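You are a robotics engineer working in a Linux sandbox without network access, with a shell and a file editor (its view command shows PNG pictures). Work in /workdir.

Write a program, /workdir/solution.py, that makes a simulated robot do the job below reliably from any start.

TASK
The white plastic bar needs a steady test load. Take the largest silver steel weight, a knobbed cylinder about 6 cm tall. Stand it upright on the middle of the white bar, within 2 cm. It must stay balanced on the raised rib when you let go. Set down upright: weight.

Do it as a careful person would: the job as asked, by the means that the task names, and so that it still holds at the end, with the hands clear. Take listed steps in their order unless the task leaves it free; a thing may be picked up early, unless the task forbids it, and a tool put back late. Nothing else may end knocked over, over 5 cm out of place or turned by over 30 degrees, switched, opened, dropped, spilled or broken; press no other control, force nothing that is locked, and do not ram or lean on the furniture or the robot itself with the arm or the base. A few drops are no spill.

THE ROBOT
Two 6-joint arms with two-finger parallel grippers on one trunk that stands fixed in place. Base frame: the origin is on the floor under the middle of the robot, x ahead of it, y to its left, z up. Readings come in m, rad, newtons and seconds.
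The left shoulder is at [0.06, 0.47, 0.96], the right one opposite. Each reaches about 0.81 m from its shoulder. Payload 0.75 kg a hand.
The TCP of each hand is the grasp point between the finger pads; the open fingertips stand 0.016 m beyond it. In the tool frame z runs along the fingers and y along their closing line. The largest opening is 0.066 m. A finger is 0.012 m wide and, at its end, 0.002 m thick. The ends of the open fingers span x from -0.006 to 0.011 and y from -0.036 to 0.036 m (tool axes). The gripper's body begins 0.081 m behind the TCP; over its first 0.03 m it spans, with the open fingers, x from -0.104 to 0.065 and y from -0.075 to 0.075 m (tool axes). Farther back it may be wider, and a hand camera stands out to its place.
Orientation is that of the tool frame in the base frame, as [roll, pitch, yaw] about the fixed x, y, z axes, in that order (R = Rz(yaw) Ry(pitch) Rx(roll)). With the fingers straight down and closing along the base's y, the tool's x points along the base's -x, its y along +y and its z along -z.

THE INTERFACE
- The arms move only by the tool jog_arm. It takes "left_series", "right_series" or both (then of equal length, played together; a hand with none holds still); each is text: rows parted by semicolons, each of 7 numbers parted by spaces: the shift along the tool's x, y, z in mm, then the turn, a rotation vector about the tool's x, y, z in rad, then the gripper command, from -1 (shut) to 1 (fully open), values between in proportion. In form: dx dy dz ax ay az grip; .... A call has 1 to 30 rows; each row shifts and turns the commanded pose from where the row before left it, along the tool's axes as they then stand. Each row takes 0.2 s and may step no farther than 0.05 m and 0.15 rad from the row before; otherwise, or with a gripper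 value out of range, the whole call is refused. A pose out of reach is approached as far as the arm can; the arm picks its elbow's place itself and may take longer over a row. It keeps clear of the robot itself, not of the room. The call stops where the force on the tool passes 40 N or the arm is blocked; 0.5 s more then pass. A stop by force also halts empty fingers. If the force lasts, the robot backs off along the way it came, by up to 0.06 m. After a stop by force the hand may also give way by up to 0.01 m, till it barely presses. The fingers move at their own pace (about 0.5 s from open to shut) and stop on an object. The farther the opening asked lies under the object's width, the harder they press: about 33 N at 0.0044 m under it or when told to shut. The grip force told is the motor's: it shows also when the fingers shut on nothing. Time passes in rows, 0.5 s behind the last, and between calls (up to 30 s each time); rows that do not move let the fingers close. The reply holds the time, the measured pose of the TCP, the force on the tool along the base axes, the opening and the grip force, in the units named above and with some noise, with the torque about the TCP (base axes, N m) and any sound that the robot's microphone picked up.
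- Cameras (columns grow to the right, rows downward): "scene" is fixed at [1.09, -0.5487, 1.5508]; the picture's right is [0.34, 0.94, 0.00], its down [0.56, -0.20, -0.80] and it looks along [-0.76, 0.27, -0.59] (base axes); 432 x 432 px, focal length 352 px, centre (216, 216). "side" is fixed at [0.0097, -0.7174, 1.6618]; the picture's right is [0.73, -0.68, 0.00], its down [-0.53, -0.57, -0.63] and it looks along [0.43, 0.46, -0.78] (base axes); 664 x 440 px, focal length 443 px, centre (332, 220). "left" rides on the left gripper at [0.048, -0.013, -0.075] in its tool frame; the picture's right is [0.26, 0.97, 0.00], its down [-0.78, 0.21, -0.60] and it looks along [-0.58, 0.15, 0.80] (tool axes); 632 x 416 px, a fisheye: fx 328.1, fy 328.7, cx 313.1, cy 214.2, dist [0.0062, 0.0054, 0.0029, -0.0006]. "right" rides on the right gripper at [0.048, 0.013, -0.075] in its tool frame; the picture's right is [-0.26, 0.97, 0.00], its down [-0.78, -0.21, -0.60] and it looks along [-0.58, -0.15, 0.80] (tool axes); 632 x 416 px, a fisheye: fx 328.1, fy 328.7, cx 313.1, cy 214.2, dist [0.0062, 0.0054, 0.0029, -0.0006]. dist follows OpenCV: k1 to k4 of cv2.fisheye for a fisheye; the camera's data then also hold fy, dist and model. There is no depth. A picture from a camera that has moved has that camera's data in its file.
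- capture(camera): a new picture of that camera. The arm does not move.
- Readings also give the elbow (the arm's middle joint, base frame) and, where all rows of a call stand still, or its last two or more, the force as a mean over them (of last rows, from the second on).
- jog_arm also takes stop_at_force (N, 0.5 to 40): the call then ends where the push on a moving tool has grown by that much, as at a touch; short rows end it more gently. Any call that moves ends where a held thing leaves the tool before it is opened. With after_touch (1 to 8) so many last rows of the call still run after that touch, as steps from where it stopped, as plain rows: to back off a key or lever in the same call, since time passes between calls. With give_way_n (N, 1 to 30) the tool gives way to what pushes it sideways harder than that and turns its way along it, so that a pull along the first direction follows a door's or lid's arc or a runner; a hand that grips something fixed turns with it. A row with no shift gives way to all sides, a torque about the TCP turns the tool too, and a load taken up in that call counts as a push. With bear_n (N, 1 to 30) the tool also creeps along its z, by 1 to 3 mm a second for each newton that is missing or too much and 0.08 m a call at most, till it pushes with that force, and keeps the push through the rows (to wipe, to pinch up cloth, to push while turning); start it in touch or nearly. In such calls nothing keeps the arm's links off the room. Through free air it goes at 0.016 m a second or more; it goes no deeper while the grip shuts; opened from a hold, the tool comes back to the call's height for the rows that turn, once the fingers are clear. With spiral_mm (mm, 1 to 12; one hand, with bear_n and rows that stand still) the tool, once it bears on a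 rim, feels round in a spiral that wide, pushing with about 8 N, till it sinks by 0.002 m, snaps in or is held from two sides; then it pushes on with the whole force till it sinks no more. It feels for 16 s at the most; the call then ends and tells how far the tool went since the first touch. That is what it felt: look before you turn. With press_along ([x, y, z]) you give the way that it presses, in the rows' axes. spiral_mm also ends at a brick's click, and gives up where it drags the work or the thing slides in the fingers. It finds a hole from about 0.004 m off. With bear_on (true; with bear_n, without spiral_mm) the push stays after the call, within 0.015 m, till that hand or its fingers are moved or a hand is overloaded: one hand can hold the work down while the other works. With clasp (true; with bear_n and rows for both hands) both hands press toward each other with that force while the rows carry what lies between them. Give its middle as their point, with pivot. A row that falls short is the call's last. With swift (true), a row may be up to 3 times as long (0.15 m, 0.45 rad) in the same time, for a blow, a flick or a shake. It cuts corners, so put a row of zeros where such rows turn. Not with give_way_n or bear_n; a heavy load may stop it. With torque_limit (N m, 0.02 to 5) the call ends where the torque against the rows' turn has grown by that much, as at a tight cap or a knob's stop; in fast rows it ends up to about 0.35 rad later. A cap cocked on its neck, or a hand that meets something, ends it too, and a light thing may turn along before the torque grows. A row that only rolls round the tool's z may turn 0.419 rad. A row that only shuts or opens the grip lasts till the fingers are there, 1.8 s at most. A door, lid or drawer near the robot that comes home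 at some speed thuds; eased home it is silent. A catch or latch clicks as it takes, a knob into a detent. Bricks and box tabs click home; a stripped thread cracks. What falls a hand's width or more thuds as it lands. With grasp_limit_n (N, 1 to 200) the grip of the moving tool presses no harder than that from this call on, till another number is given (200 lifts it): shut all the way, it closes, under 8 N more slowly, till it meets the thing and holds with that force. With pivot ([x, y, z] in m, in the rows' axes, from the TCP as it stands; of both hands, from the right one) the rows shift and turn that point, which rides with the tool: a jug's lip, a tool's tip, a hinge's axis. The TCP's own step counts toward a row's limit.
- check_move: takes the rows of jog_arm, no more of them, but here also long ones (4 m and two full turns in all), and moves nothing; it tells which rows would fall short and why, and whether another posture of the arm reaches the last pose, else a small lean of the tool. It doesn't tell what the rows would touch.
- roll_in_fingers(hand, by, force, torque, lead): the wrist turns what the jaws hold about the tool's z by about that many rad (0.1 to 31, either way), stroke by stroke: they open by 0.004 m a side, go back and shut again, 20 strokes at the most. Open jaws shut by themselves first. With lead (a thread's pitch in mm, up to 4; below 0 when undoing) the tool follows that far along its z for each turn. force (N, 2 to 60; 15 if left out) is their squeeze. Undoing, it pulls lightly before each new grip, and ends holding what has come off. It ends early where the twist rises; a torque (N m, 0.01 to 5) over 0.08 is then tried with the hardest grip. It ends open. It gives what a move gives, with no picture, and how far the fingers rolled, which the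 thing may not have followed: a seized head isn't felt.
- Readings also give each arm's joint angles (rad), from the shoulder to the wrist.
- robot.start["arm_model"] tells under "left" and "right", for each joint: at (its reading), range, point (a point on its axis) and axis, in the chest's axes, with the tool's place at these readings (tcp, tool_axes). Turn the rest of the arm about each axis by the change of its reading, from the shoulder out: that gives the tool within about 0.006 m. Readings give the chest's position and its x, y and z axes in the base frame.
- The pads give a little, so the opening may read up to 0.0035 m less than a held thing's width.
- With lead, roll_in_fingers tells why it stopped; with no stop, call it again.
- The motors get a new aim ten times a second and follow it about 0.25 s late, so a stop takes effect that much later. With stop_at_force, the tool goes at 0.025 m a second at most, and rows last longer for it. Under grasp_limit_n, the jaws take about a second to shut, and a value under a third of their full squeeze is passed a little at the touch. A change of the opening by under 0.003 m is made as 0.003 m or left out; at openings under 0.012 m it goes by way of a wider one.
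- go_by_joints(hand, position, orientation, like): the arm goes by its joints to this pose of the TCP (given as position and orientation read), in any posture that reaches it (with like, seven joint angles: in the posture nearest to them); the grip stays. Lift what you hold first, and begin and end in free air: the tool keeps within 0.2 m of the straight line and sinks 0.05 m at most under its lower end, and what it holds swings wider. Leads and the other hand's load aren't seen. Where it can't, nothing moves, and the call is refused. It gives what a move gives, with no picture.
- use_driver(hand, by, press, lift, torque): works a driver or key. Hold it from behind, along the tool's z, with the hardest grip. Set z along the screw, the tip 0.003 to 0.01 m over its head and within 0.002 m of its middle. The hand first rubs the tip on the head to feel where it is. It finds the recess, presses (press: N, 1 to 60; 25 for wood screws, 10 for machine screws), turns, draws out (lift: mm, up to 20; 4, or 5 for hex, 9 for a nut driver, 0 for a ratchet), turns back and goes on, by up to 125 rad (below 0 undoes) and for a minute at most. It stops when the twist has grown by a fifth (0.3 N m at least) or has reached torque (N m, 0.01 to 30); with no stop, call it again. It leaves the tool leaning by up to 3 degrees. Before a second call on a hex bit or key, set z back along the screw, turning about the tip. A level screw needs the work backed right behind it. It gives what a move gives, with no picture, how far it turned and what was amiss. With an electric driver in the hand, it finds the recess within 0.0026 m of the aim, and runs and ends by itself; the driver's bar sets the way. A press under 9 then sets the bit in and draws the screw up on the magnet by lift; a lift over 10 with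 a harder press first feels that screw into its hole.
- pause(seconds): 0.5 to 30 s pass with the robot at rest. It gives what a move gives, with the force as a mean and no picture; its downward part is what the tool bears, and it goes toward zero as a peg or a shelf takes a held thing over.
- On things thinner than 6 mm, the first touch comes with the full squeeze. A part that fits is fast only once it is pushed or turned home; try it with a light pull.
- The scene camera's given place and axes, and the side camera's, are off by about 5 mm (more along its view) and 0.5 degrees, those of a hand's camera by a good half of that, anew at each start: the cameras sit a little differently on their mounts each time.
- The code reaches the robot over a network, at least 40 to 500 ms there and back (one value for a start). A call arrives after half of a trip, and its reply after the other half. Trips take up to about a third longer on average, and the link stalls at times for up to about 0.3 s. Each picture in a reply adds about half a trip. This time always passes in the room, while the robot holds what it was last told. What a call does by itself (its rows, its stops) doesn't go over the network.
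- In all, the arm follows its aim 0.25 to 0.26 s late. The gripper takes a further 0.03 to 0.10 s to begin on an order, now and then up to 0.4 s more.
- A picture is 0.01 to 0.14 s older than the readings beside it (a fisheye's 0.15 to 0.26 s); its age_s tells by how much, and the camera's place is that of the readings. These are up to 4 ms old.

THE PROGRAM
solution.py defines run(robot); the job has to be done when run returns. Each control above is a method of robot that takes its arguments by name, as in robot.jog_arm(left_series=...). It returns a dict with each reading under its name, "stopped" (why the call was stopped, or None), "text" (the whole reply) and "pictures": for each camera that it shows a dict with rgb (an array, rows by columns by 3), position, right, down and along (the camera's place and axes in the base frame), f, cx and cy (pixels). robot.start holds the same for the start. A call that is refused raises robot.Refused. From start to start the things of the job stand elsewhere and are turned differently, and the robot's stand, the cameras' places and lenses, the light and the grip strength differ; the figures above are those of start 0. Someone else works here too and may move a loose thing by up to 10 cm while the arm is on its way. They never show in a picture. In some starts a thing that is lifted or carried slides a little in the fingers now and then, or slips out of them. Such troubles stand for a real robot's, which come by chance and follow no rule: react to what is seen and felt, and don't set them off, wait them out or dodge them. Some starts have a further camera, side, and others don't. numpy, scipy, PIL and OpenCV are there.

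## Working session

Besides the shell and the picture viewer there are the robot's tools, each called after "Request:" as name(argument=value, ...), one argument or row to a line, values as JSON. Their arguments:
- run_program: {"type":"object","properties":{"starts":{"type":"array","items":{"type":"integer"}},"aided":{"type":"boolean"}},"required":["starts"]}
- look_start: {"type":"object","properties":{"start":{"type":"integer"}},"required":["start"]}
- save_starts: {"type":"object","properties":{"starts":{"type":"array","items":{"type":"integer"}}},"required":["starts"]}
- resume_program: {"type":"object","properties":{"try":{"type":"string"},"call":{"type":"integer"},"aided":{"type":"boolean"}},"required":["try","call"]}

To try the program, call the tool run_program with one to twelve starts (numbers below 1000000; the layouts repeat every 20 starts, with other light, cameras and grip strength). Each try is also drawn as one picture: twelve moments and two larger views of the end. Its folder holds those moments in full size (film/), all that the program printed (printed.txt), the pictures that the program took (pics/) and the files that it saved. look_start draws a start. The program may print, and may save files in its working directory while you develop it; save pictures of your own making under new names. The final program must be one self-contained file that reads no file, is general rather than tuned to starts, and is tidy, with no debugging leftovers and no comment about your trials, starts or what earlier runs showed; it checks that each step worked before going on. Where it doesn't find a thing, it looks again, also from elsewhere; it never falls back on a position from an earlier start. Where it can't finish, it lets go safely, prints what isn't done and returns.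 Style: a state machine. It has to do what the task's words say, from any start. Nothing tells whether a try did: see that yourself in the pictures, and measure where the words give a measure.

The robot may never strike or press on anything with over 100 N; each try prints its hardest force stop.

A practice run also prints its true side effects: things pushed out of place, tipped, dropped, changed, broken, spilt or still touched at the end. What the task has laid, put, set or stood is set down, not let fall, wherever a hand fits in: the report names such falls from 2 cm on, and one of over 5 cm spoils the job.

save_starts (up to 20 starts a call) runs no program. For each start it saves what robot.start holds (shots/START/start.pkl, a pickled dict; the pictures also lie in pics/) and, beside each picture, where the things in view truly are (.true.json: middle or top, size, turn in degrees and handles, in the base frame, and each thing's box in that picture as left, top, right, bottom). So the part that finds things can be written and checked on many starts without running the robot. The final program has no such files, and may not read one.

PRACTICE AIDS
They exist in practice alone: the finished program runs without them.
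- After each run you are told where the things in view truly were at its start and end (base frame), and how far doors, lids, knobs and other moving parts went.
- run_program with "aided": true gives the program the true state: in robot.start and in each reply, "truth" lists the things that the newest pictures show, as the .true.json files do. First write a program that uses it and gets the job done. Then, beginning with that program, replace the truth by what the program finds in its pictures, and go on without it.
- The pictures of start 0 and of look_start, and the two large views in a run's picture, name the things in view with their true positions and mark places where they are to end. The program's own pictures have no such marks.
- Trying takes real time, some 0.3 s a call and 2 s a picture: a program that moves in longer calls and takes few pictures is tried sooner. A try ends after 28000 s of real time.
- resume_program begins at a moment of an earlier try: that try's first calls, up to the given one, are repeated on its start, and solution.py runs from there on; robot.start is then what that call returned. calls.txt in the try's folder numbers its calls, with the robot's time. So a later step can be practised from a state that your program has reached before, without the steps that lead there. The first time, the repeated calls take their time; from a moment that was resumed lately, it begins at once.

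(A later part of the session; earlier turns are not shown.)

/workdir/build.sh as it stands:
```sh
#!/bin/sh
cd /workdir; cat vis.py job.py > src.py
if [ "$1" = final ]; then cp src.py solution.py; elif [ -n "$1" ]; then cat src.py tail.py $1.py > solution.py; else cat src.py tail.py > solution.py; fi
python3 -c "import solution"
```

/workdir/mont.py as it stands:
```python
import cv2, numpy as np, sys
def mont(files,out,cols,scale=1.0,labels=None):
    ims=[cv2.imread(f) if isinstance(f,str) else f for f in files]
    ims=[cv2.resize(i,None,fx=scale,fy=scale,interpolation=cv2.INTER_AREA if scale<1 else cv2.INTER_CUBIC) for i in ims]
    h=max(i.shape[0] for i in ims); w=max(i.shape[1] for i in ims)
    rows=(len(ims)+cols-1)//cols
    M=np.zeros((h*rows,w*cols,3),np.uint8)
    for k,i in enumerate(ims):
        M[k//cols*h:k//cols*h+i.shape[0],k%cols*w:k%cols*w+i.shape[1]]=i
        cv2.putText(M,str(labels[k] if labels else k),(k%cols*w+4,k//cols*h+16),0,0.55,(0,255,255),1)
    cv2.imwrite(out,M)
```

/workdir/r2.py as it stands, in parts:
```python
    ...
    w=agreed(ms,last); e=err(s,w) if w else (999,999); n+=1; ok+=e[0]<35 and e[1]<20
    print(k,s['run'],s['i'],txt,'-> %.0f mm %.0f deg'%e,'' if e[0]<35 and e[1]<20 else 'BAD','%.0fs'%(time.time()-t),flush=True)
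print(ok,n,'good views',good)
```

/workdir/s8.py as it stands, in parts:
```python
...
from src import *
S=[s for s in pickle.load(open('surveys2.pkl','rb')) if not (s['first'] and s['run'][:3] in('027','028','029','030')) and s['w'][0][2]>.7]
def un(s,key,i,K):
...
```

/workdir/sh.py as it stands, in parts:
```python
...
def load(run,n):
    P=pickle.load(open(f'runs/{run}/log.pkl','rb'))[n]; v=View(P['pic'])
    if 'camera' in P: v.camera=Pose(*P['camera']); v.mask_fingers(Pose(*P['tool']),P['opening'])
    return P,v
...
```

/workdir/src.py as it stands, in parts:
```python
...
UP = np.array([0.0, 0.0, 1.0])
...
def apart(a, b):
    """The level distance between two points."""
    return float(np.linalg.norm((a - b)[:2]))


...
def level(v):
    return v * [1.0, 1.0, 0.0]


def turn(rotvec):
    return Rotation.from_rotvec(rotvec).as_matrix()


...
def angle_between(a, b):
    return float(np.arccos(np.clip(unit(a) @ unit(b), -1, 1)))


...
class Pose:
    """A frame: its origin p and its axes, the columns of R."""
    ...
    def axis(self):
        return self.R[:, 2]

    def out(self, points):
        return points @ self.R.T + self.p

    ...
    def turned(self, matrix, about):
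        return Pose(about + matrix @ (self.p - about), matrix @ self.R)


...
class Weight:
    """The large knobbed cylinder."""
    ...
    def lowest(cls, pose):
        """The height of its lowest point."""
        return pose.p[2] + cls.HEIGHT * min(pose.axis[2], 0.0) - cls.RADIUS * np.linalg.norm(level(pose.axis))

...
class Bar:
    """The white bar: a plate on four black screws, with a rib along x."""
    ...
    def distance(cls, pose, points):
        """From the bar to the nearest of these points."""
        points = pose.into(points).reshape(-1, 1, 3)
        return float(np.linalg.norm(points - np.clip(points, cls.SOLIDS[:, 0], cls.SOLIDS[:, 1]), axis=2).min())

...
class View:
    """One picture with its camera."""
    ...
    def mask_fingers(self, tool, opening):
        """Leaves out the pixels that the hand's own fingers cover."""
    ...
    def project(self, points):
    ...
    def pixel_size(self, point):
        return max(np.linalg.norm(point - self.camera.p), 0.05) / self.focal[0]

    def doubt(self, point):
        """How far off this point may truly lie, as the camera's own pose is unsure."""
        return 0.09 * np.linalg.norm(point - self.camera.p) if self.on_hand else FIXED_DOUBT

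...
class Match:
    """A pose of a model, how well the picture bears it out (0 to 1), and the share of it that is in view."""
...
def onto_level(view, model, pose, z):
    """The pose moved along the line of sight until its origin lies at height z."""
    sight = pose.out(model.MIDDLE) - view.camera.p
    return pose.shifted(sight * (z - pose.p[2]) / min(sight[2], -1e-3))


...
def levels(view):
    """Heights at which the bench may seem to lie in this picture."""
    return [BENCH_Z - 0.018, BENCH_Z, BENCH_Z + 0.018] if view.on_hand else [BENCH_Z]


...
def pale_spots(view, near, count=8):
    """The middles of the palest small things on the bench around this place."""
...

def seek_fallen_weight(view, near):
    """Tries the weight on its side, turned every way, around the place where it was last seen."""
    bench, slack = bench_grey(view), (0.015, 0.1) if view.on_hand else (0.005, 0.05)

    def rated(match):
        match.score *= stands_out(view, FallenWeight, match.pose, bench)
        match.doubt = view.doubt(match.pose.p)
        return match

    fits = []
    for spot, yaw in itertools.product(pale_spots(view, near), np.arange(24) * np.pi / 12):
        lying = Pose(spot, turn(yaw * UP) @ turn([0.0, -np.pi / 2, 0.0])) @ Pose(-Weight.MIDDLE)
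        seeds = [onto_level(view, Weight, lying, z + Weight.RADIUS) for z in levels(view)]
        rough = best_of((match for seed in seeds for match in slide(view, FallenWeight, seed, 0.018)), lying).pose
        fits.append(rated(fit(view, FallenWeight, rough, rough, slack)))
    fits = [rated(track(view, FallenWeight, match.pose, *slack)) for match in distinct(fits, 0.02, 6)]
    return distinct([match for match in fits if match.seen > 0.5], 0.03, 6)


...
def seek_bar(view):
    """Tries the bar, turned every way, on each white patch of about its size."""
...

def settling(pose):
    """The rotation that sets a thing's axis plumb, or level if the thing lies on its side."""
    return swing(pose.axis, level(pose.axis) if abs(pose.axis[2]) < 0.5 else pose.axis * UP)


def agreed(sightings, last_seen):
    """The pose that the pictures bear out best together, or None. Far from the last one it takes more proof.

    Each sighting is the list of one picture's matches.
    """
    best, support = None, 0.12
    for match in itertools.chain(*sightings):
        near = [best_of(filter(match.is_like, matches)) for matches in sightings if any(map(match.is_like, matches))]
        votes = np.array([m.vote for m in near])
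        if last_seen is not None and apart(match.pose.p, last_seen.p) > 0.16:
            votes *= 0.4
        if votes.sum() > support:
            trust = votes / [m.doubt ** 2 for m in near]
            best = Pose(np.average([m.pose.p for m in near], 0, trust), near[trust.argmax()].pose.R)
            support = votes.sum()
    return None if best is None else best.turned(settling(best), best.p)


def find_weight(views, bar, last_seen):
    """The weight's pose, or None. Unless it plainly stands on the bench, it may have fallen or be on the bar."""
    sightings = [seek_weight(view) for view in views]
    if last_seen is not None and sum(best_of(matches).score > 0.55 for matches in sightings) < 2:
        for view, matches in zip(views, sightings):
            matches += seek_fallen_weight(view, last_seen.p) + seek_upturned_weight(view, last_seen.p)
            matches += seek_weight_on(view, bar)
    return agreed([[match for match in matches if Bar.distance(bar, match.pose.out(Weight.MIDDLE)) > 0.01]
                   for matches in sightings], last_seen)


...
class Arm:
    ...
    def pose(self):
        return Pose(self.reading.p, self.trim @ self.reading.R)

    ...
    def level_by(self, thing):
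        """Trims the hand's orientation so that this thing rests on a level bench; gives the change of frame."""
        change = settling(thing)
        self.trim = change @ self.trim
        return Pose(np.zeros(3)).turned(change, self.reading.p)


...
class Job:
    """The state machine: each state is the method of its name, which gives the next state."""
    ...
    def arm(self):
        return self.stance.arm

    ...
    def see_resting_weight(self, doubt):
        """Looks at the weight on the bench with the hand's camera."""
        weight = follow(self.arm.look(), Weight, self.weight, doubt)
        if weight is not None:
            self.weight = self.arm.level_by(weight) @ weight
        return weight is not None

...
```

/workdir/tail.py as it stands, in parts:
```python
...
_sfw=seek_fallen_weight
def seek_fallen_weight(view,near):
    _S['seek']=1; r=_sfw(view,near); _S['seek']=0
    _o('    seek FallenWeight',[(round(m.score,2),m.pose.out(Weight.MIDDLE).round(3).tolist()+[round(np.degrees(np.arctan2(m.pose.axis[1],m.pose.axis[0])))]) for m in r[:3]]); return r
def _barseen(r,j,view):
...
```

Request:
run_program(
  starts=[11,31,8],
  aided=true,
)

```text
start 11: the program ran to its end; ended at 360 s after 214 calls; force stops 0; side effects: none; picture: runs/037_start11/film.png
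truly, at the start (base frame, m): 500 g test weight middle [0.53, -0.07, 0.831], turned -90.0 degrees; white bar middle [0.55, 0.13, 0.818], turned -90.0 degrees; 200 g test weight middle [0.64, -0.565, 0.831], turned -90.0 degrees; 100 g test weight middle [0.64, -0.525, 0.826], turned -90.0 degrees; plus jog button middle [0.642, 0.323, 0.856], slid to -0.0 (shut 0.0, open 0.004); weight block middle [0.64, -0.519, 0.808], turned -90.0 degrees; 50 g test weight middle [0.64, -0.491, 0.822], turned -90.0 degrees
truly, at the end (base frame, m): 500 g test weight middle [0.55, 0.137, 0.868], turned 60.0 degrees; white bar middle [0.551, 0.134, 0.818], turned -89.0 degrees; plus jog button middle [0.642, 0.323, 0.856], slid to -0.0 (shut 0.0, open 0.004); 50 g test weight middle [0.64, -0.491, 0.822], turned -90.0 degrees; 100 g test weight middle [0.64, -0.525, 0.826], turned -90.0 degrees; 20 g test weight middle [0.64, -0.463, 0.819], turned -90.0 degrees; 200 g test weight middle [0.64, -0.565, 0.831], turned -90.0 degrees; unit dial middle [0.663, -0.353, 0.857], turned to -40.0 degrees (shut -40.0, open 40.0); weight block middle [0.64, -0.519, 0.808], turned -90.0 degrees; log button middle [0.637, -0.285, 0.852], slid to -0.0 (shut 0.0, open 0.004); stop knob middle [0.693, 0.299, 0.879], slid to 0.0 (shut 0.0, open 0.008); clear button middle [0.675, -0.307, 0.852], slid to -0.0 (shut 0.0, open 0.004); angle dial middle [0.731, 0.357, 0.861], turned to 120.0 degrees (shut -120.0, open 120.0)
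truly, parts that move: plus jog button slides from 0 (shut) to 4 (open) mm: -0 at the start, -0 to -0 on the way, -0 at the end; go button slides from 0 (shut) to 4 (open) mm: -0 at the start, -0 to -0 on the way, -0 at the end; home button slides from 0 (shut) to 4 (open) mm: -0 at the start, -0 to -0 on the way, -0 at the end; sweep button slides from 0 (shut) to 4 (open) mm: -0 at the start, -0 to -0 on the way, -0 at the end; minus jog button slides from 0 (shut) to 4 (open) mm: -0 at the start, -0 to -0 on the way, -0 at the end; drive switch turns from 0 (shut) to 60 (open) degrees: 60 at the start, 60 to 60 on the way, 60 at the end; speed dial turns from -40 (shut) to 40 (open) degrees: 40 at the start, 40 to 40 on the way, 40 at the end; stop knob slides from 0 (shut) to 8 (open) mm: 0 at the start, 0 to 0 on the way, 0 at the end
drop at 0.02
A move ended early: dropped on purpose
Setback while trying to carry the weight; the fingers are 44 mm apart.
Setback while trying to set the weight down on the bench; the fingers are 66 mm apart.
The weight stands on the middle of the rib.
survey plan(r50/-12 relay) approach grasp carry set_aside plan(l50/-12) approach grasp carry recover survey plan(l lean50) approach grasp turn_up set_aside recover survey plan fetch_bar(left lean 30 along 0.03) survey plan(l45/-12) approach grasp carry align lower release check

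start 31: the program ran to its end; ended at 425 s after 225 calls; force stops 0; side effects: none; picture: runs/037_start31/film.png
truly, at the start (base frame, m): 500 g test weight middle [0.53, -0.07, 0.831], turned -90.0 degrees; white bar middle [0.55, 0.13, 0.818], turned -90.0 degrees; meter switch middle [0.663, -0.217, 0.857], turned to 60.0 degrees (shut 0.0, open 60.0); log button middle [0.637, -0.285, 0.852], slid to -0.0 (shut 0.0, open 0.004); plus jog button middle [0.642, 0.323, 0.856], slid to -0.0 (shut 0.0, open 0.004); minus jog button middle [0.642, 0.363, 0.856], slid to -0.0 (shut 0.0, open 0.004); tare button middle [0.675, -0.263, 0.852], slid to -0.0 (shut 0.0, open 0.004); stop knob middle [0.693, 0.299, 0.879], slid to 0.0 (shut 0.0, open 0.008); clear button middle [0.675, -0.307, 0.852], slid to -0.0 (shut 0.0, open 0.004); sweep button middle [0.642, 0.407, 0.856], slid to -0.0 (shut 0.0, open 0.004); unit dial middle [0.663, -0.353, 0.857], turned to -40.0 degrees (shut -40.0, open 40.0)
truly, at the end (base frame, m): 500 g test weight middle [0.555, 0.145, 0.868], turned -70.0 degrees; white bar middle [0.556, 0.145, 0.818], turned -92.0 degrees; go button middle [0.642, 0.487, 0.856], slid to -0.0 (shut 0.0, open 0.004); home button middle [0.642, 0.447, 0.856], slid to -0.0 (shut 0.0, open 0.004); sweep button middle [0.642, 0.407, 0.856], slid to -0.0 (shut 0.0, open 0.004); minus jog button middle [0.642, 0.363, 0.856], slid to -0.0 (shut 0.0, open 0.004); plus jog button middle [0.642, 0.323, 0.856], slid to -0.0 (shut 0.0, open 0.004); 50 g test weight middle [0.64, -0.491, 0.822], turned -90.0 degrees; 100 g test weight middle [0.64, -0.525, 0.826], turned -90.0 degrees; 20 g test weight middle [0.64, -0.463, 0.819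], turned -90.0 degrees; drive switch middle [0.689, 0.483, 0.861], turned to 60.0 degrees (shut 0.0, open 60.0); 200 g test weight middle [0.64, -0.565, 0.831], turned -90.0 degrees; speed dial middle [0.689, 0.423, 0.861], turned to 40.0 degrees (shut -40.0, open 40.0); unit dial middle [0.663, -0.353, 0.857], turned to -40.0 degrees (shut -40.0, open 40.0); weight block middle [0.64, -0.519, 0.808], turned -90.0 degrees; stop knob middle [0.693, 0.299, 0.879], slid to 0.0 (shut 0.0, open 0.008)
truly, parts that move: meter switch turns from 0 (shut) to 60 (open) degrees: 60 at the start, 60 to 60 on the way, 60 at the end; log button slides from 0 (shut) to 4 (open) mm: -0 at the start, -0 to -0 on the way, -0 at the end; plus jog button slides from 0 (shut) to 4 (open) mm: -0 at the start, -0 to -0 on the way, -0 at the end; minus jog button slides from 0 (shut) to 4 (open) mm: -0 at the start, -0 to -0 on the way, -0 at the end; tare button slides from 0 (shut) to 4 (open) mm: -0 at the start, -0 to -0 on the way, -0 at the end; stop knob slides from 0 (shut) to 8 (open) mm: 0 at the start, 0 to 0 on the way, 0 at the end; clear button slides from 0 (shut) to 4 (open) mm: -0 at the start, -0 to -0 on the way, -0 at the end; sweep button slides from 0 (shut) to 4 (open) mm: -0 at the start, -0 to -0 on the way, -0 at the end
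Setback while trying to bring the fingers round the weight; the fingers are 66 mm apart.
drop at 0.01
A move ended early: dropped on purpose
Setback while trying to carry the weight; the fingers are 44 mm apart.
Setback while trying to set the weight down on the bench; the fingers are 66 mm apart.
The weight stands on the middle of the rib.
survey plan(r50/-12 relay) approach recover survey plan(r50/-12 relay) approach grasp carry set_aside plan(l50/-12) approach grasp carry recover survey plan(l lean50) approach grasp turn_up set_aside recover survey plan fetch_bar(left lean 30 along 0.03) survey plan(l45/-12) approach grasp carry align lower release check

start 8: the program ran to its end; ended at 307 s after 102 calls; force stops 0; side effects: weight tipped; weight was dropped, not set down; picture: runs/037_start8/film.png
truly, at the start (base frame, m): 500 g test weight middle [0.48, -0.07, 0.831], turned -90.0 degrees; white bar middle [0.5, 0.13, 0.818], turned -90.0 degrees; plus jog button middle [0.592, 0.323, 0.856], slid to -0.0 (shut 0.0, open 0.004); minus jog button middle [0.592, 0.363, 0.856], slid to -0.0 (shut 0.0, open 0.004); stop knob middle [0.643, 0.299, 0.879], slid to 0.0 (shut 0.0, open 0.008); meter switch middle [0.613, -0.217, 0.857], turned to 60.0 degrees (shut 0.0, open 60.0); log button middle [0.587, -0.285, 0.852], slid to -0.0 (shut 0.0, open 0.004); sweep button middle [0.592, 0.407, 0.856], slid to -0.0 (shut 0.0, open 0.004); tare button middle [0.625, -0.263, 0.852], slid to -0.0 (shut 0.0, open 0.004)
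truly, at the end (base frame, m): 500 g test weight middle [0.444, 0.093, 0.826], turned -100.0 degrees; white bar middle [0.507, 0.13, 0.818], turned -89.0 degrees; sweep button middle [0.592, 0.407, 0.856], slid to -0.0 (shut 0.0, open 0.004); minus jog button middle [0.592, 0.363, 0.856], slid to -0.0 (shut 0.0, open 0.004); plus jog button middle [0.592, 0.323, 0.856], slid to -0.0 (shut 0.0, open 0.004); speed dial middle [0.639, 0.423, 0.861], turned to 40.0 degrees (shut -40.0, open 40.0); 200 g test weight middle [0.59, -0.565, 0.831], turned -90.0 degrees; 100 g test weight middle [0.59, -0.525, 0.826], turned -90.0 degrees; stop knob middle [0.643, 0.299, 0.879], slid to 0.0 (shut 0.0, open 0.008); 50 g test weight middle [0.59, -0.491, 0.822], turned -90.0 degrees; weight block middle [0.59, -0.519, 0.808], turned -90.0 degrees; thin bar middle [0.6, 0.635, 0.818], turned -87.0 degrees; 20 g test weight middle [0.59, -0.463, 0.819], turned -90.0 degrees; angle dial middle [0.681, 0.357, 0.861], turned to 120.0 degrees (shut -120.0, open 120.0); unit dial middle [0.613, -0.353, 0.857], turned to -40.0 degrees (shut -40.0, open 40.0)
truly, parts that move: plus jog button slides from 0 (shut) to 4 (open) mm: -0 at the start, -0 to -0 on the way, -0 at the end; minus jog button slides from 0 (shut) to 4 (open) mm: -0 at the start, -0 to -0 on the way, -0 at the end; stop knob slides from 0 (shut) to 8 (open) mm: 0 at the start, 0 to 0 on the way, 0 at the end; meter switch turns from 0 (shut) to 60 (open) degrees: 60 at the start, 60 to 60 on the way, 60 at the end; log button slides from 0 (shut) to 4 (open) mm: -0 at the start, -0 to -0 on the way, -0 at the end; sweep button slides from 0 (shut) to 4 (open) mm: -0 at the start, -0 to -0 on the way, -0 at the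 end; tare button slides from 0 (shut) to 4 (open) mm: -0 at the start, -0 to -0 on the way, -0 at the end; speed dial turns from -40 (shut) to 40 (open) degrees: 40 at the start, 40 to 40 on the way, 40 at the end
drop at 0.05
A move ended early: dropped on purpose
Setback while trying to carry the weight; the fingers are 44 mm apart.
The weight or the bar is not to be found.
Not done: the weight is not on the rib.
survey plan(r50/-12 relay) approach grasp carry set_aside plan(l50/-12) approach grasp carry recover survey
```

```bash
cd /workdir && grep -n "TRUE\|seek\|DROP" runs/037_start8/out.txt | sed -n '/DROP/,$p' | grep -v "seek Bar\|Upturned" | head -24 | cut -c1-200; cat q8.py
```

```text
128:DROP at 0.05
130:  pic 28 left call 67 TRUE w [0.444 0.093 0.826] tilt 112 w-seat [-63.0, -37.0, -42.0] bar [0.507 0.13  0.818] -89.0
132:  pic 29 scene call 69 TRUE w [0.444 0.093 0.826] tilt 112 w-seat [-63.0, -37.0, -42.0] bar [0.507 0.13  0.818] -89.0
140:  pic 30 scene call 75 TRUE w [0.444 0.093 0.826] tilt 112 w-seat [-63.0, -37.0, -42.0] bar [0.507 0.13  0.818] -89.0
141:  pic 31 side call 76 TRUE w [0.444 0.093 0.826] tilt 112 w-seat [-63.0, -37.0, -42.0] bar [0.507 0.13  0.818] -89.0
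142:  pic 32 left call 77 TRUE w [0.444 0.093 0.826] tilt 112 w-seat [-63.0, -37.0, -42.0] bar [0.507 0.13  0.818] -89.0
143:  pic 33 right call 78 TRUE w [0.444 0.093 0.826] tilt 112 w-seat [-63.0, -37.0, -42.0] bar [0.507 0.13  0.818] -89.0
148:    seek Weight [(0.41, [0.578, -0.186, 0.798]), (0.32, [0.289, 0.116, 0.798]), (0.31, [0.323, -0.347, 0.802])]
149:    seek Weight [(0.43, [0.197, -0.368, 0.799]), (0.42, [0.676, -0.209, 0.798]), (0.4, [0.58, -0.207, 0.799])]
150:    seek Weight [(0.46, [0.729, -0.722, 0.794]), (0.4, [0.697, -0.66, 0.813]), (0.0, [0.776, -0.776, 0.794])]
151:    seek Weight [(0.41, [0.64, -0.385, 0.82]), (0.33, [0.677, -0.386, 0.783]), (0.32, [0.728, -0.723, 0.78])]
152:    seek FallenWeight [(0.39, [0.495, 0.16, 0.825, -87]), (0.33, [0.438, 0.086, 0.81, -14]), (0.3, [0.437, 0.091, 0.808, -165])]
180:    seek FallenWeight [(0.41, [0.459, 0.083, 0.806, -15]), (0.41, [0.439, 0.075, 0.808, 152]), (0.33, [0.587, -0.218, 0.804, -179])]
208:    seek FallenWeight [(0.46, [0.53, 0.156, 0.792, 84]), (0.42, [0.49, 0.161, 0.834, -87]), (0.41, [0.489, 0.174, 0.835, 91])]
236:    seek FallenWeight [(0.22, [0.509, -0.118, 0.809, 88]), (0.21, [0.498, -0.141, 0.825, -97]), (0.17, [0.515, -0.096, 0.789, 65])]
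244:  pic 34 scene call 80 TRUE w [0.444 0.093 0.826] tilt 112 w-seat [-63.0, -37.0, -42.0] bar [0.507 0.13  0.818] -89.0
245:  pic 35 side call 81 TRUE w [0.444 0.093 0.826] tilt 112 w-seat [-63.0, -37.0, -42.0] bar [0.507 0.13  0.818] -89.0
246:  pic 36 left call 82 TRUE w [0.444 0.093 0.826] tilt 112 w-seat [-63.0, -37.0, -42.0] bar [0.507 0.13  0.818] -89.0
247:  pic 37 right call 83 TRUE w [0.444 0.093 0.826] tilt 112 w-seat [-63.0, -37.0, -42.0] bar [0.507 0.13  0.818] -89.0
252:    seek Weight [(0.38, [0.579, -0.176, 0.8]), (0.31, [0.289, 0.116, 0.798]), (0.3, [0.185, -0.535, 0.799])]
253:    seek Weight [(0.42, [0.676, -0.209, 0.798]), (0.4, [0.579, -0.207, 0.799]), (0.38, [0.707, 0.075, 0.803])]
254:    seek Weight [(0.33, [0.795, 0.762, 0.804]), (0.3, [0.77, 0.744, 0.818]), (0.25, [0.617, 0.364, 0.773])]
255:    seek Weight [(0.36, [0.631, -0.387, 0.826]), (0.35, [0.582, -0.383, 0.8]), (0.18, [0.681, -0.376, 0.795])]
256:    seek FallenWeight [(0.34, [0.495, 0.16, 0.824, -89]), (0.32, [0.442, 0.085, 0.809, -30]), (0.3, [0.433, 0.094, 0.807, -164])]
import pickle,sys,numpy as np,cv2
from mont import mont
P=pickle.load(open(f'runs/{sys.argv[1]}/log.pkl','rb'))
ids=list(map(int,sys.argv[2:]))
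mont([np.clip(P[i]['pic']['rgb'][...,::-1]*1.3,0,255).astype(np.uint8) for i in ids],'v/q8.png',3,0.8,[f"{i} {P[i]['cam']}" for i in ids])
```

```bash
cd /workdir && python3 - <<'E'
import pickle,numpy as np,cv2
from src import *
P=pickle.load(open('runs/037_start8/log.pkl','rb'))
T=[]
for i in (28,30,31,32,35,36):
    p=P[i]; v=View(p['pic']); c=v.project(np.array([[.46,.10,.82]]))[0].astype(int)
    r=int(.11/v.pixel_size(np.array([.46,.1,.82])))
    im=np.pad(p['pic']['rgb'],((400,400),(400,400),(0,0)))[c[1]+400-r:c[1]+400+r,c[0]+400-r:c[0]+400+r]
    T.append(cv2.resize(np.clip(im[...,::-1]*1.3,0,255).astype(np.uint8),(330,330),interpolation=cv2.INTER_CUBIC))
cv2.imwrite('v/lean.png',np.vstack([np.hstack(T[:3]),np.hstack(T[3:])]))
E
```

```text
Traceback (most recent call last):
  File "<stdin>", line 9, in <module>
cv2.error: OpenCV(4.12.0) /io/opencv/modules/imgproc/src/resize.cpp:4208: error: (-215:Assertion failed) !ssize.empty() in function 'resize'
```

View /workdir/v/lean.png

```text
The path /workdir/v/lean.png does not exist. Please provide a valid path.
```

```bash
cd /workdir && python3 - <<'E'
import pickle,numpy as np,cv2
from src import *
P=pickle.load(open('runs/037_start8/log.pkl','rb'))
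T=[]
for i in (28,30,31,32,34,35):
    p=P[i]; v=View(p['pic']); c=v.project(np.array([[.46,.10,.82]]))[0].astype(int)
    r=min(int(.11/v.pixel_size(np.array([.46,.1,.82]))),200)
    im=np.pad(p['pic']['rgb'],((600,600),(600,600),(0,0)))[c[1]+600-r:c[1]+600+r,c[0]+600-r:c[0]+600+r]
    T.append(cv2.resize(np.clip(im[...,::-1]*1.3,0,255).astype(np.uint8),(330,330),interpolation=cv2.INTER_CUBIC))
cv2.imwrite('v/lean.png',np.vstack([np.hstack(T[:3]),np.hstack(T[3:])]))
print([t for t in P[30]['truth'] if '500' in t['name']])
E
```

```text
[{'name': '500 g test weight', 'centre': [0.444, 0.093, 0.826], 'size': [0.038, 0.038, 0.062], 'yaw': -100.0, 'tilt': 112, 'foot_top_z': [0.791, 0.861]}]
```

View /workdir/v/lean.png

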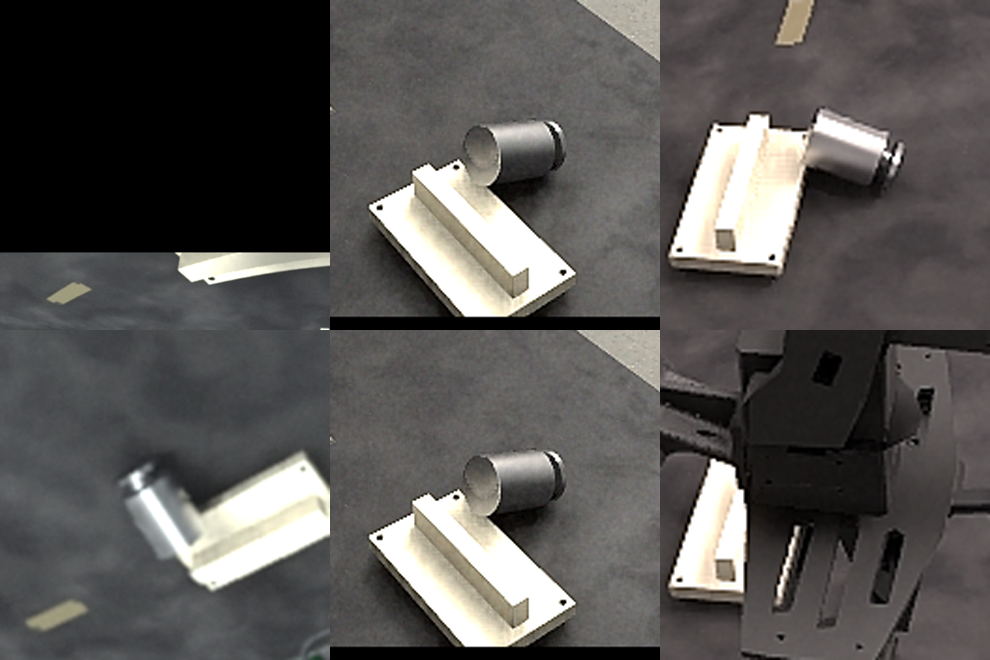

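```bash
cd /workdir && cp job.py job_v11.py && python3 - <<'E'
v=open('vis.py').read(); j=open('job.py').read()
def rep(s,a,b):
    assert s.count(a)==1,(s.count(a),a); return s.replace(a,b)
v=rep(v,'''def seek_fallen_weight(view, near):
''','''def lying_poses(spots, bar):
    """The weight on its side at each spot, turned every way: flat, or with an end propped on the bar's plate."""
    for spot, yaw in itertools.product(spots, np.arange(24) * np.pi / 12):
        flat = Pose(spot, turn(yaw * UP) @ turn([0.0, -np.pi / 2, 0.0]))
        knob, base = (Bar.distance(bar, spot + end * flat.axis) < 0.018 for end in (0.03, -0.03))
        for slope in {0.0, 0.35 * (knob - base)}:
            yield flat @ Pose(np.zeros(3), turn([0.0, slope, 0.0])) @ Pose(-Weight.MIDDLE)


def seek_fallen_weight(view, near, bar):
''')
v=rep(v,'''    """Tries the weight on its side, turned every way, around the place where it was last seen."""''','''    """Tries the weight on its side around the place where it was last seen."""''')
v=rep(v,'''    for spot, yaw in itertools.product(pale_spots(view, near), np.arange(24) * np.pi / 12):
        lying = Pose(spot, turn(yaw * UP) @ turn([0.0, -np.pi / 2, 0.0])) @ Pose(-Weight.MIDDLE)
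        seeds = [onto_level(view, Weight, lying, z + Weight.RADIUS) for z in levels(view)]
''','''    for lying in lying_poses(pale_spots(view, near), bar):
        seeds = [onto_level(view, Weight, lying, z + lying.p[2] - Weight.lowest(lying)) for z in levels(view)]
''')
j=rep(j,"seek_fallen_weight(view, last_seen.p)","seek_fallen_weight(view, last_seen.p, bar)")
j=rep(j,'''def settling(pose):''','''def propped(pose):
    """Whether a thing lies aslant, with one end on something."""
    return 0.17 < abs(pose.axis[2]) < 0.5


def settling(pose):''')
j=rep(j,"    return None if best is None else best.turned(settling(best), best.p)","    return best if best is None or propped(best) else best.turned(settling(best), best.p)")
j=rep(j,"            self.weight = self.arm.level_by(weight) @ weight\n","            self.weight = weight if propped(self.weight) else self.arm.level_by(weight) @ weight\n")
open('vis.py','w').write(v); open('job.py','w').write(j)
t=open('tail.py').read()
t=t.replace("def seek_fallen_weight(view,near):","def seek_fallen_weight(view,near,bar):").replace("_sfw(view,near)","_sfw(view,near,bar)").replace("m.pose.axis[0])))])","m.pose.axis[0]))),round(m.pose.axis[2],2)])")
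open('tail.py','w').write(t)
E
./build.sh; cat > s9.py <<'E'
import pickle,numpy as np,time
from src import *
def mk(p):
    v=View(p['pic'])
    if 'camera' in p: v.camera=Pose(*p['camera']); v.mask_fingers(Pose(*p['tool']),p['opening'])
    return v
P=pickle.load(open('runs/037_start8/log.pkl','rb'))
for i in (30,34,38):
    views=[mk(p) for p in P[i:i+4]]; bar=agreed([seek_bar(v) for v in views],None); last=Pose([.46,.15,.8])
    for v in views:
        t=time.time(); ms=seek_fallen_weight(v,last.p,bar)
        print('  ',[(round(m.score,2),m.pose.out(Weight.MIDDLE).round(3).tolist(),m.pose.axis.round(2).tolist()) for m in ms[:2]],'%.0fs'%(time.time()-t))
    w=find_weight(views,bar,last); print(i,w and (w.out(Weight.MIDDLE).round(3),w.axis.round(2)))
    if w and i==30:
        pickle.dump((w.p,w.R,bar.p,bar.R),open('prop.pkl','wb'))
E
export OMP_NUM_THREADS=1; python3 s9.py; cat res.py
```

```text
   [(0.61, [0.443, 0.097, 0.822], [-0.93, -0.01, -0.37]), (0.38, [0.446, 0.093, 0.817], [0.93, -0.19, 0.32])] 3s
   [(0.58, [0.446, 0.084, 0.823], [-0.94, 0.0, -0.34]), (0.49, [0.457, 0.081, 0.824], [0.95, -0.04, 0.3])] 3s
   [(0.47, [0.532, 0.156, 0.79], [0.1, 0.98, -0.14]), (0.46, [0.456, 0.096, 0.827], [-0.93, 0.02, -0.36])] 4s
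   [(0.24, [0.523, -0.098, 0.785], [0.06, 1.0, 0.02]), (0.2, [0.499, -0.131, 0.824], [0.16, 0.98, -0.11])] 1s
30 (array([0.445, 0.091, 0.822]), array([-0.93, -0.01, -0.37]))
   [(0.6, [0.443, 0.097, 0.821], [-0.93, -0.01, -0.37]), (0.38, [0.449, 0.09, 0.819], [0.93, 0.0, 0.36])] 4s
   [(0.37, [0.524, 0.137, 0.812], [0.02, -1.0, -0.01]), (0.34, [0.525, 0.143, 0.807], [-0.2, 0.98, 0.02])] 3s
   [(0.67, [0.458, 0.102, 0.81], [-0.93, -0.01, -0.36]), (0.41, [0.468, 0.082, 0.79], [0.97, -0.24, 0.02])] 4s
   [(0.25, [0.507, -0.117, 0.81], [-0.03, 1.0, 0.08]), (0.2, [0.498, -0.131, 0.821], [0.28, 0.96, -0.06])] 1s
34 (array([0.443, 0.097, 0.821]), array([-0.93, -0.01, -0.37]))
   [(0.6, [0.443, 0.097, 0.822], [-0.93, -0.01, -0.37]), (0.38, [0.45, 0.091, 0.819], [0.93, -0.0, 0.36])] 4s
   [(0.56, [0.446, 0.084, 0.823], [-0.94, -0.01, -0.33]), (0.49, [0.457, 0.081, 0.824], [0.95, -0.04, 0.3])] 4s
   [(0.49, [0.466, 0.092, 0.817], [-0.86, -0.06, -0.51]), (0.44, [0.469, 0.097, 0.828], [0.94, -0.03, 0.33])] 7s
   [(0.38, [0.522, 0.061, 0.832], [0.3, -0.9, -0.32]), (0.36, [0.545, 0.081, 0.797], [0.96, 0.27, -0.11])] 5s
38 (array([0.445, 0.091, 0.822]), array([-0.93, -0.01, -0.37]))


# ==== practice: resume after a loss
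_init=Job.__init__
def _resumed(j,robot):
    _init(j,robot); j.weight=Pose([0.42,0.03,0.8]); j.fixed_cameras=['scene','side']
Job.__init__=_resumed
```

```bash
cd /workdir && cat > res.py <<'E'


# ==== practice: resume after a loss
_init=Job.__init__
def _resumed(j,robot):
    _init(j,robot); j.weight=Pose([0.46,0.15,0.8]); j.fixed_cameras=['scene','side']
    j.held=Pose([0,0,0]); j.bar_home=Pose([.5,.13,.8],turn(-np.pi/2*UP))
Job.__init__=_resumed
E
./build.sh res; sed -n 72,76p runs/037_start8/calls.txt
```

```text
72 123.4 s jog_arm
73 126.3 s jog_arm
74 130.2 s jog_arm
75 130.4 s capture
76 130.7 s capture
```

Request:
resume_program(
  try="037_start8",
  call=74,
  aided=true,
)

```text
start 8: the program ran to its end; ended at 388 s after 127 calls; force stops 0; side effects: none; picture: runs/038_start8/film.png
truly, at the start (base frame, m): 500 g test weight middle [0.48, -0.07, 0.831], turned -90.0 degrees; white bar middle [0.5, 0.13, 0.818], turned -90.0 degrees; plus jog button middle [0.592, 0.323, 0.856], slid to -0.0 (shut 0.0, open 0.004); minus jog button middle [0.592, 0.363, 0.856], slid to -0.0 (shut 0.0, open 0.004); stop knob middle [0.643, 0.299, 0.879], slid to 0.0 (shut 0.0, open 0.008); meter switch middle [0.613, -0.217, 0.857], turned to 60.0 degrees (shut 0.0, open 60.0); log button middle [0.587, -0.285, 0.852], slid to -0.0 (shut 0.0, open 0.004); sweep button middle [0.592, 0.407, 0.856], slid to -0.0 (shut 0.0, open 0.004); tare button middle [0.625, -0.263, 0.852], slid to -0.0 (shut 0.0, open 0.004)
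truly, at the end (base frame, m): 500 g test weight middle [0.525, 0.139, 0.868], turned -63.0 degrees; white bar middle [0.526, 0.137, 0.818], turned -78.0 degrees; sweep button middle [0.592, 0.407, 0.856], slid to -0.0 (shut 0.0, open 0.004); minus jog button middle [0.592, 0.363, 0.856], slid to -0.0 (shut 0.0, open 0.004); plus jog button middle [0.592, 0.323, 0.856], slid to -0.0 (shut 0.0, open 0.004); 50 g test weight middle [0.59, -0.491, 0.822], turned -90.0 degrees; 100 g test weight middle [0.59, -0.525, 0.826], turned -90.0 degrees; speed dial middle [0.639, 0.423, 0.861], turned to 40.0 degrees (shut -40.0, open 40.0); 20 g test weight middle [0.59, -0.463, 0.819], turned -90.0 degrees; 200 g test weight middle [0.59, -0.565, 0.831], turned -90.0 degrees; unit dial middle [0.613, -0.353, 0.857], turned to -40.0 degrees (shut -40.0, open 40.0); weight block middle [0.59, -0.519, 0.808], turned -90.0 degrees; log button middle [0.587, -0.285, 0.852], slid to -0.0 (shut 0.0, open 0.004); stop knob middle [0.643, 0.299, 0.879], slid to 0.0 (shut 0.0, open 0.008); clear button middle [0.625, -0.307, 0.852], slid to -0.0 (shut 0.0, open 0.004); angle dial middle [0.681, 0.357, 0.861], turned to 120.0 degrees (shut -120.0, open 120.0)
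truly, parts that move: plus jog button slides from 0 (shut) to 4 (open) mm: -0 at the start, -0 to -0 on the way, -0 at the end; minus jog button slides from 0 (shut) to 4 (open) mm: -0 at the start, -0 to -0 on the way, -0 at the end; stop knob slides from 0 (shut) to 8 (open) mm: 0 at the start, 0 to 0 on the way, 0 at the end; meter switch turns from 0 (shut) to 60 (open) degrees: 60 at the start, 60 to 60 on the way, 60 at the end; log button slides from 0 (shut) to 4 (open) mm: -0 at the start, -0 to -0 on the way, -0 at the end; sweep button slides from 0 (shut) to 4 (open) mm: -0 at the start, -0 to -0 on the way, -0 at the end; tare button slides from 0 (shut) to 4 (open) mm: -0 at the start, -0 to -0 on the way, -0 at the end; speed dial turns from -40 (shut) to 40 (open) degrees: 40 at the start, 40 to 40 on the way, 40 at the end
A move ended early: stopped in row 10 (left hand): the held thing left the tool; the commanded pose is now the measured one
Setback while trying to turn the fallen weight; the fingers are 0 mm apart.
The weight stands on the middle of the rib.
survey plan(l lean30) approach grasp turn_up recover survey plan(l lean50) approach grasp turn_up set_aside plan(l40/-12) approach grasp carry align lower release check
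```

```bash
cd /workdir && for f in $(grep -l "held thing left" runs/0[23]*/out.txt); do echo -n "$f: "; awk '/held thing left/{f=1} /^STATE/{if(f){printf "%s ",$2}; f=0}' $f; echo " | turn_ups: $(grep -c '^STATE turn_up' $f)"; done; echo; grep -c '^STATE turn_up' runs/0[23]*/out.txt | grep -v ':0' | tr '\n' ' ' | sed 's/runs\///g; s/\/out.txt//g'; echo; awk '/STATE approach -> State.GRASP/{c++} c==1' runs/038_start8/out.txt | head -16 | cut -c1-250
```

```text
runs/023_start319/out.txt: carry recover  | turn_ups: 0
runs/024_start354/out.txt: carry  | turn_ups: 2
runs/025_start402/out.txt: carry carry carry  | turn_ups: 0
runs/025_start407/out.txt: carry carry  | turn_ups: 0
runs/025_start415/out.txt: carry recover turn_up  | turn_ups: 3
runs/026_start2/out.txt: carry  | turn_ups: 1
runs/026_start4/out.txt: recover carry  | turn_ups: 1
runs/026_start7/out.txt: turn_up  | turn_ups: 2
runs/031_start8/out.txt: put_back  | turn_ups: 1
runs/033_start13/out.txt: carry  | turn_ups: 1
runs/033_start2/out.txt: turn_up  | turn_ups: 3
runs/034_start31/out.txt: turn_up  | turn_ups: 2
runs/034_start9/out.txt: turn_up  | turn_ups: 2
runs/038_start8/out.txt: turn_up  | turn_ups: 2

024_start354:2 025_start415:3 026_start0:1 026_start2:1 026_start4:1 026_start7:2 027_start3:3 030_start3:2 031_start11:1 031_start12:1 031_start13:1 031_start8:1 033_start10:2 033_start11:1 033_start12:1 033_start13:1 033_start2:3 033_start7:1 034_start11:1 034_start14:2 034_start31:2 034_start8:1 034_start9:2 037_start11:1 037_start31:1 038_start8:2 
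STATE approach -> State.GRASP 
  grip 0.0 -> 0.0364 21.5
  pic 13 left call 22 TRUE w [0.444 0.093 0.826] tilt 112 w-seat [-63.0, -37.0, -42.0] bar [0.507 0.13  0.818] -88.0
    track Weight reach 0.004 lean 0.03 score 0.61 seen 0.92 shift [-1.1, 0.8, -0.6] turn 0.3
    held [7.2, 1.7, 5.7] axis [0.992, 0.002, -0.129]
STATE grasp -> State.TURN_UP 
  !! stopped in row 10 (left hand): the held thing left the tool; the commanded pose is now the measured one
  move l t 188.3 at [0.451, 0.086, 0.886] miss [1.3, -1.9, 1.2] lead [0.0, 0.0, 0.0] rot [-1.4, -1.0, -0.4] st 0.486 bend 48 F [2.0, -5.0, 2.0] w 0.0 j [-0.56, 0.84, 1.24]
STATE turn_up -> None 
  move l t 189.8 at [0.449, 0.089, 0.893] miss [-1.8, 2.6, -17.4] lead [1.8, -2.6, 17.4] rot [1.4, 1.0, 0.2] st 0.490 bend 51 F [0.0, 1.0, -10.0] w 0.0 j [-0.54, 0.89, 1.2]
  move l t 191.2 at [0.45, 0.087, 0.911] miss [0.8, -2.1, 1.2] lead [1.0, -0.5, 16.2] rot [-0.1, -0.1, 0.2] st 0.490 bend 51 F [9.0, -10.0, -4.0] w 0.0 j [-0.53, 0.89, 1.2]
  grip 0.066 -> 0.0656 0.2
  move l t 194.8 at [0.449, 0.086, 0.934] miss [-1.0, 0.0, -3.6] lead [2.2, -0.1, 17.6] rot [0.2, 0.3, -0.3] st 0.497 bend 55 F [-1.0, 0.0, -9.0] w 0.0656 j [-0.5, 0.96, 1.15]
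  move l t 197.3 at [0.411, 0.088, 0.971] miss [2.7, -0.4, 7.1] lead [-0.6, 0.2, 10.5] rot [-0.5, -0.3, 0.1] st 0.485 bend 58 F [11.0, -17.0, 0.0] w 0.0656 j [-0.51, 1.02, 1.2]
  move l t 198.6 at [0.409, 0.09, 0.979] miss [-1.5, 2.0, -4.8] lead [0.9, -1.8, 15.3] rot [0.5, 0.1, 0.2] st 0.489 bend 61 F [1.0, 0.0, -9.0] w 0.0656 j [-0.5, 1.06, 1.18]
  move l t 202.5 at [0.285, 0.265, 1.093] miss [2.6, -2.9, 12.8] lead [-1.4, 1.1, 2.5] rot [-1.5, 0.1, 0.4] st 0.448 bend 94 F [8.0, -8.0, 4.0] w 0.0656 j [0.02, 1.64, -0.0]
```

```bash
cd /workdir && cat > s10.py <<'E'
import pickle,numpy as np,time
import src
from src import *
def mk(p):
    v=View(p['pic'])
    if 'camera' in p: v.camera=Pose(*p['camera']); v.mask_fingers(Pose(*p['tool']),p['opening'])
    return v
S=[s for s in pickle.load(open('surveys2.pkl','rb')) if not s['first'] and s['w'][0][2]>.7 and 'F' in s]
d0=None; bad=0
for s in S:
    if s['run']!=d0: P=pickle.load(open('runs/'+s['run']+'/log.pkl','rb')); d0=s['run']
    views=[mk(p) for p in P[s['i']:s['j']+1]]; c=s['w'][0]; last=Pose([c[0]+.03,c[1]-.04,.8])
    def un(key,v,fix=True):
        o=[]
        for p,R,sc,d in s[key][views.index(v)]:
            m=Match(Pose(p,R),sc)
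            if fix: m.doubt=v.doubt(p)
            o.append(m)
        return o
    src.seek_weight=lambda v:un('U',v); src.seek_upturned_weight=lambda v,n:un('T',v); src.seek_weight_on=lambda v,b:un('O',v,False)
    bar=agreed([un('B',v) for v in views],Pose(s['bar'][0])); w=find_weight(views,bar,last); tilt=s['w'][1] or 0
    if w is None: e=a=999
    else:
        e=apart(w.out(Weight.MIDDLE),c)*1000; a=abs(np.degrees(angle_between(w.axis,UP))-tilt)
        if 60<tilt<120 and a<8:
            y=np.radians(s['w'][2]+90); a=np.degrees(angle_between(np.array([np.cos(y),np.sin(y),0]),level(w.axis))); a=min(a,180-a)
    if e>25 or a>8: bad+=1; print(s['run'],s['i'],tilt,'%.0f mm %.0f deg'%(e,a),w and w.axis.round(2),flush=True)
print(bad,'of',len(S))
E
export OMP_NUM_THREADS=1; python3 s10.py
```

```text
033_start11 71 90 999 mm 999 deg None
1 of 81
```

```bash
cd /workdir && cp job.py job_v12.py && cp vis.py vis_v9.py && ./build.sh drop && awk 'length>120' src.py
```

```text
(no output)
```

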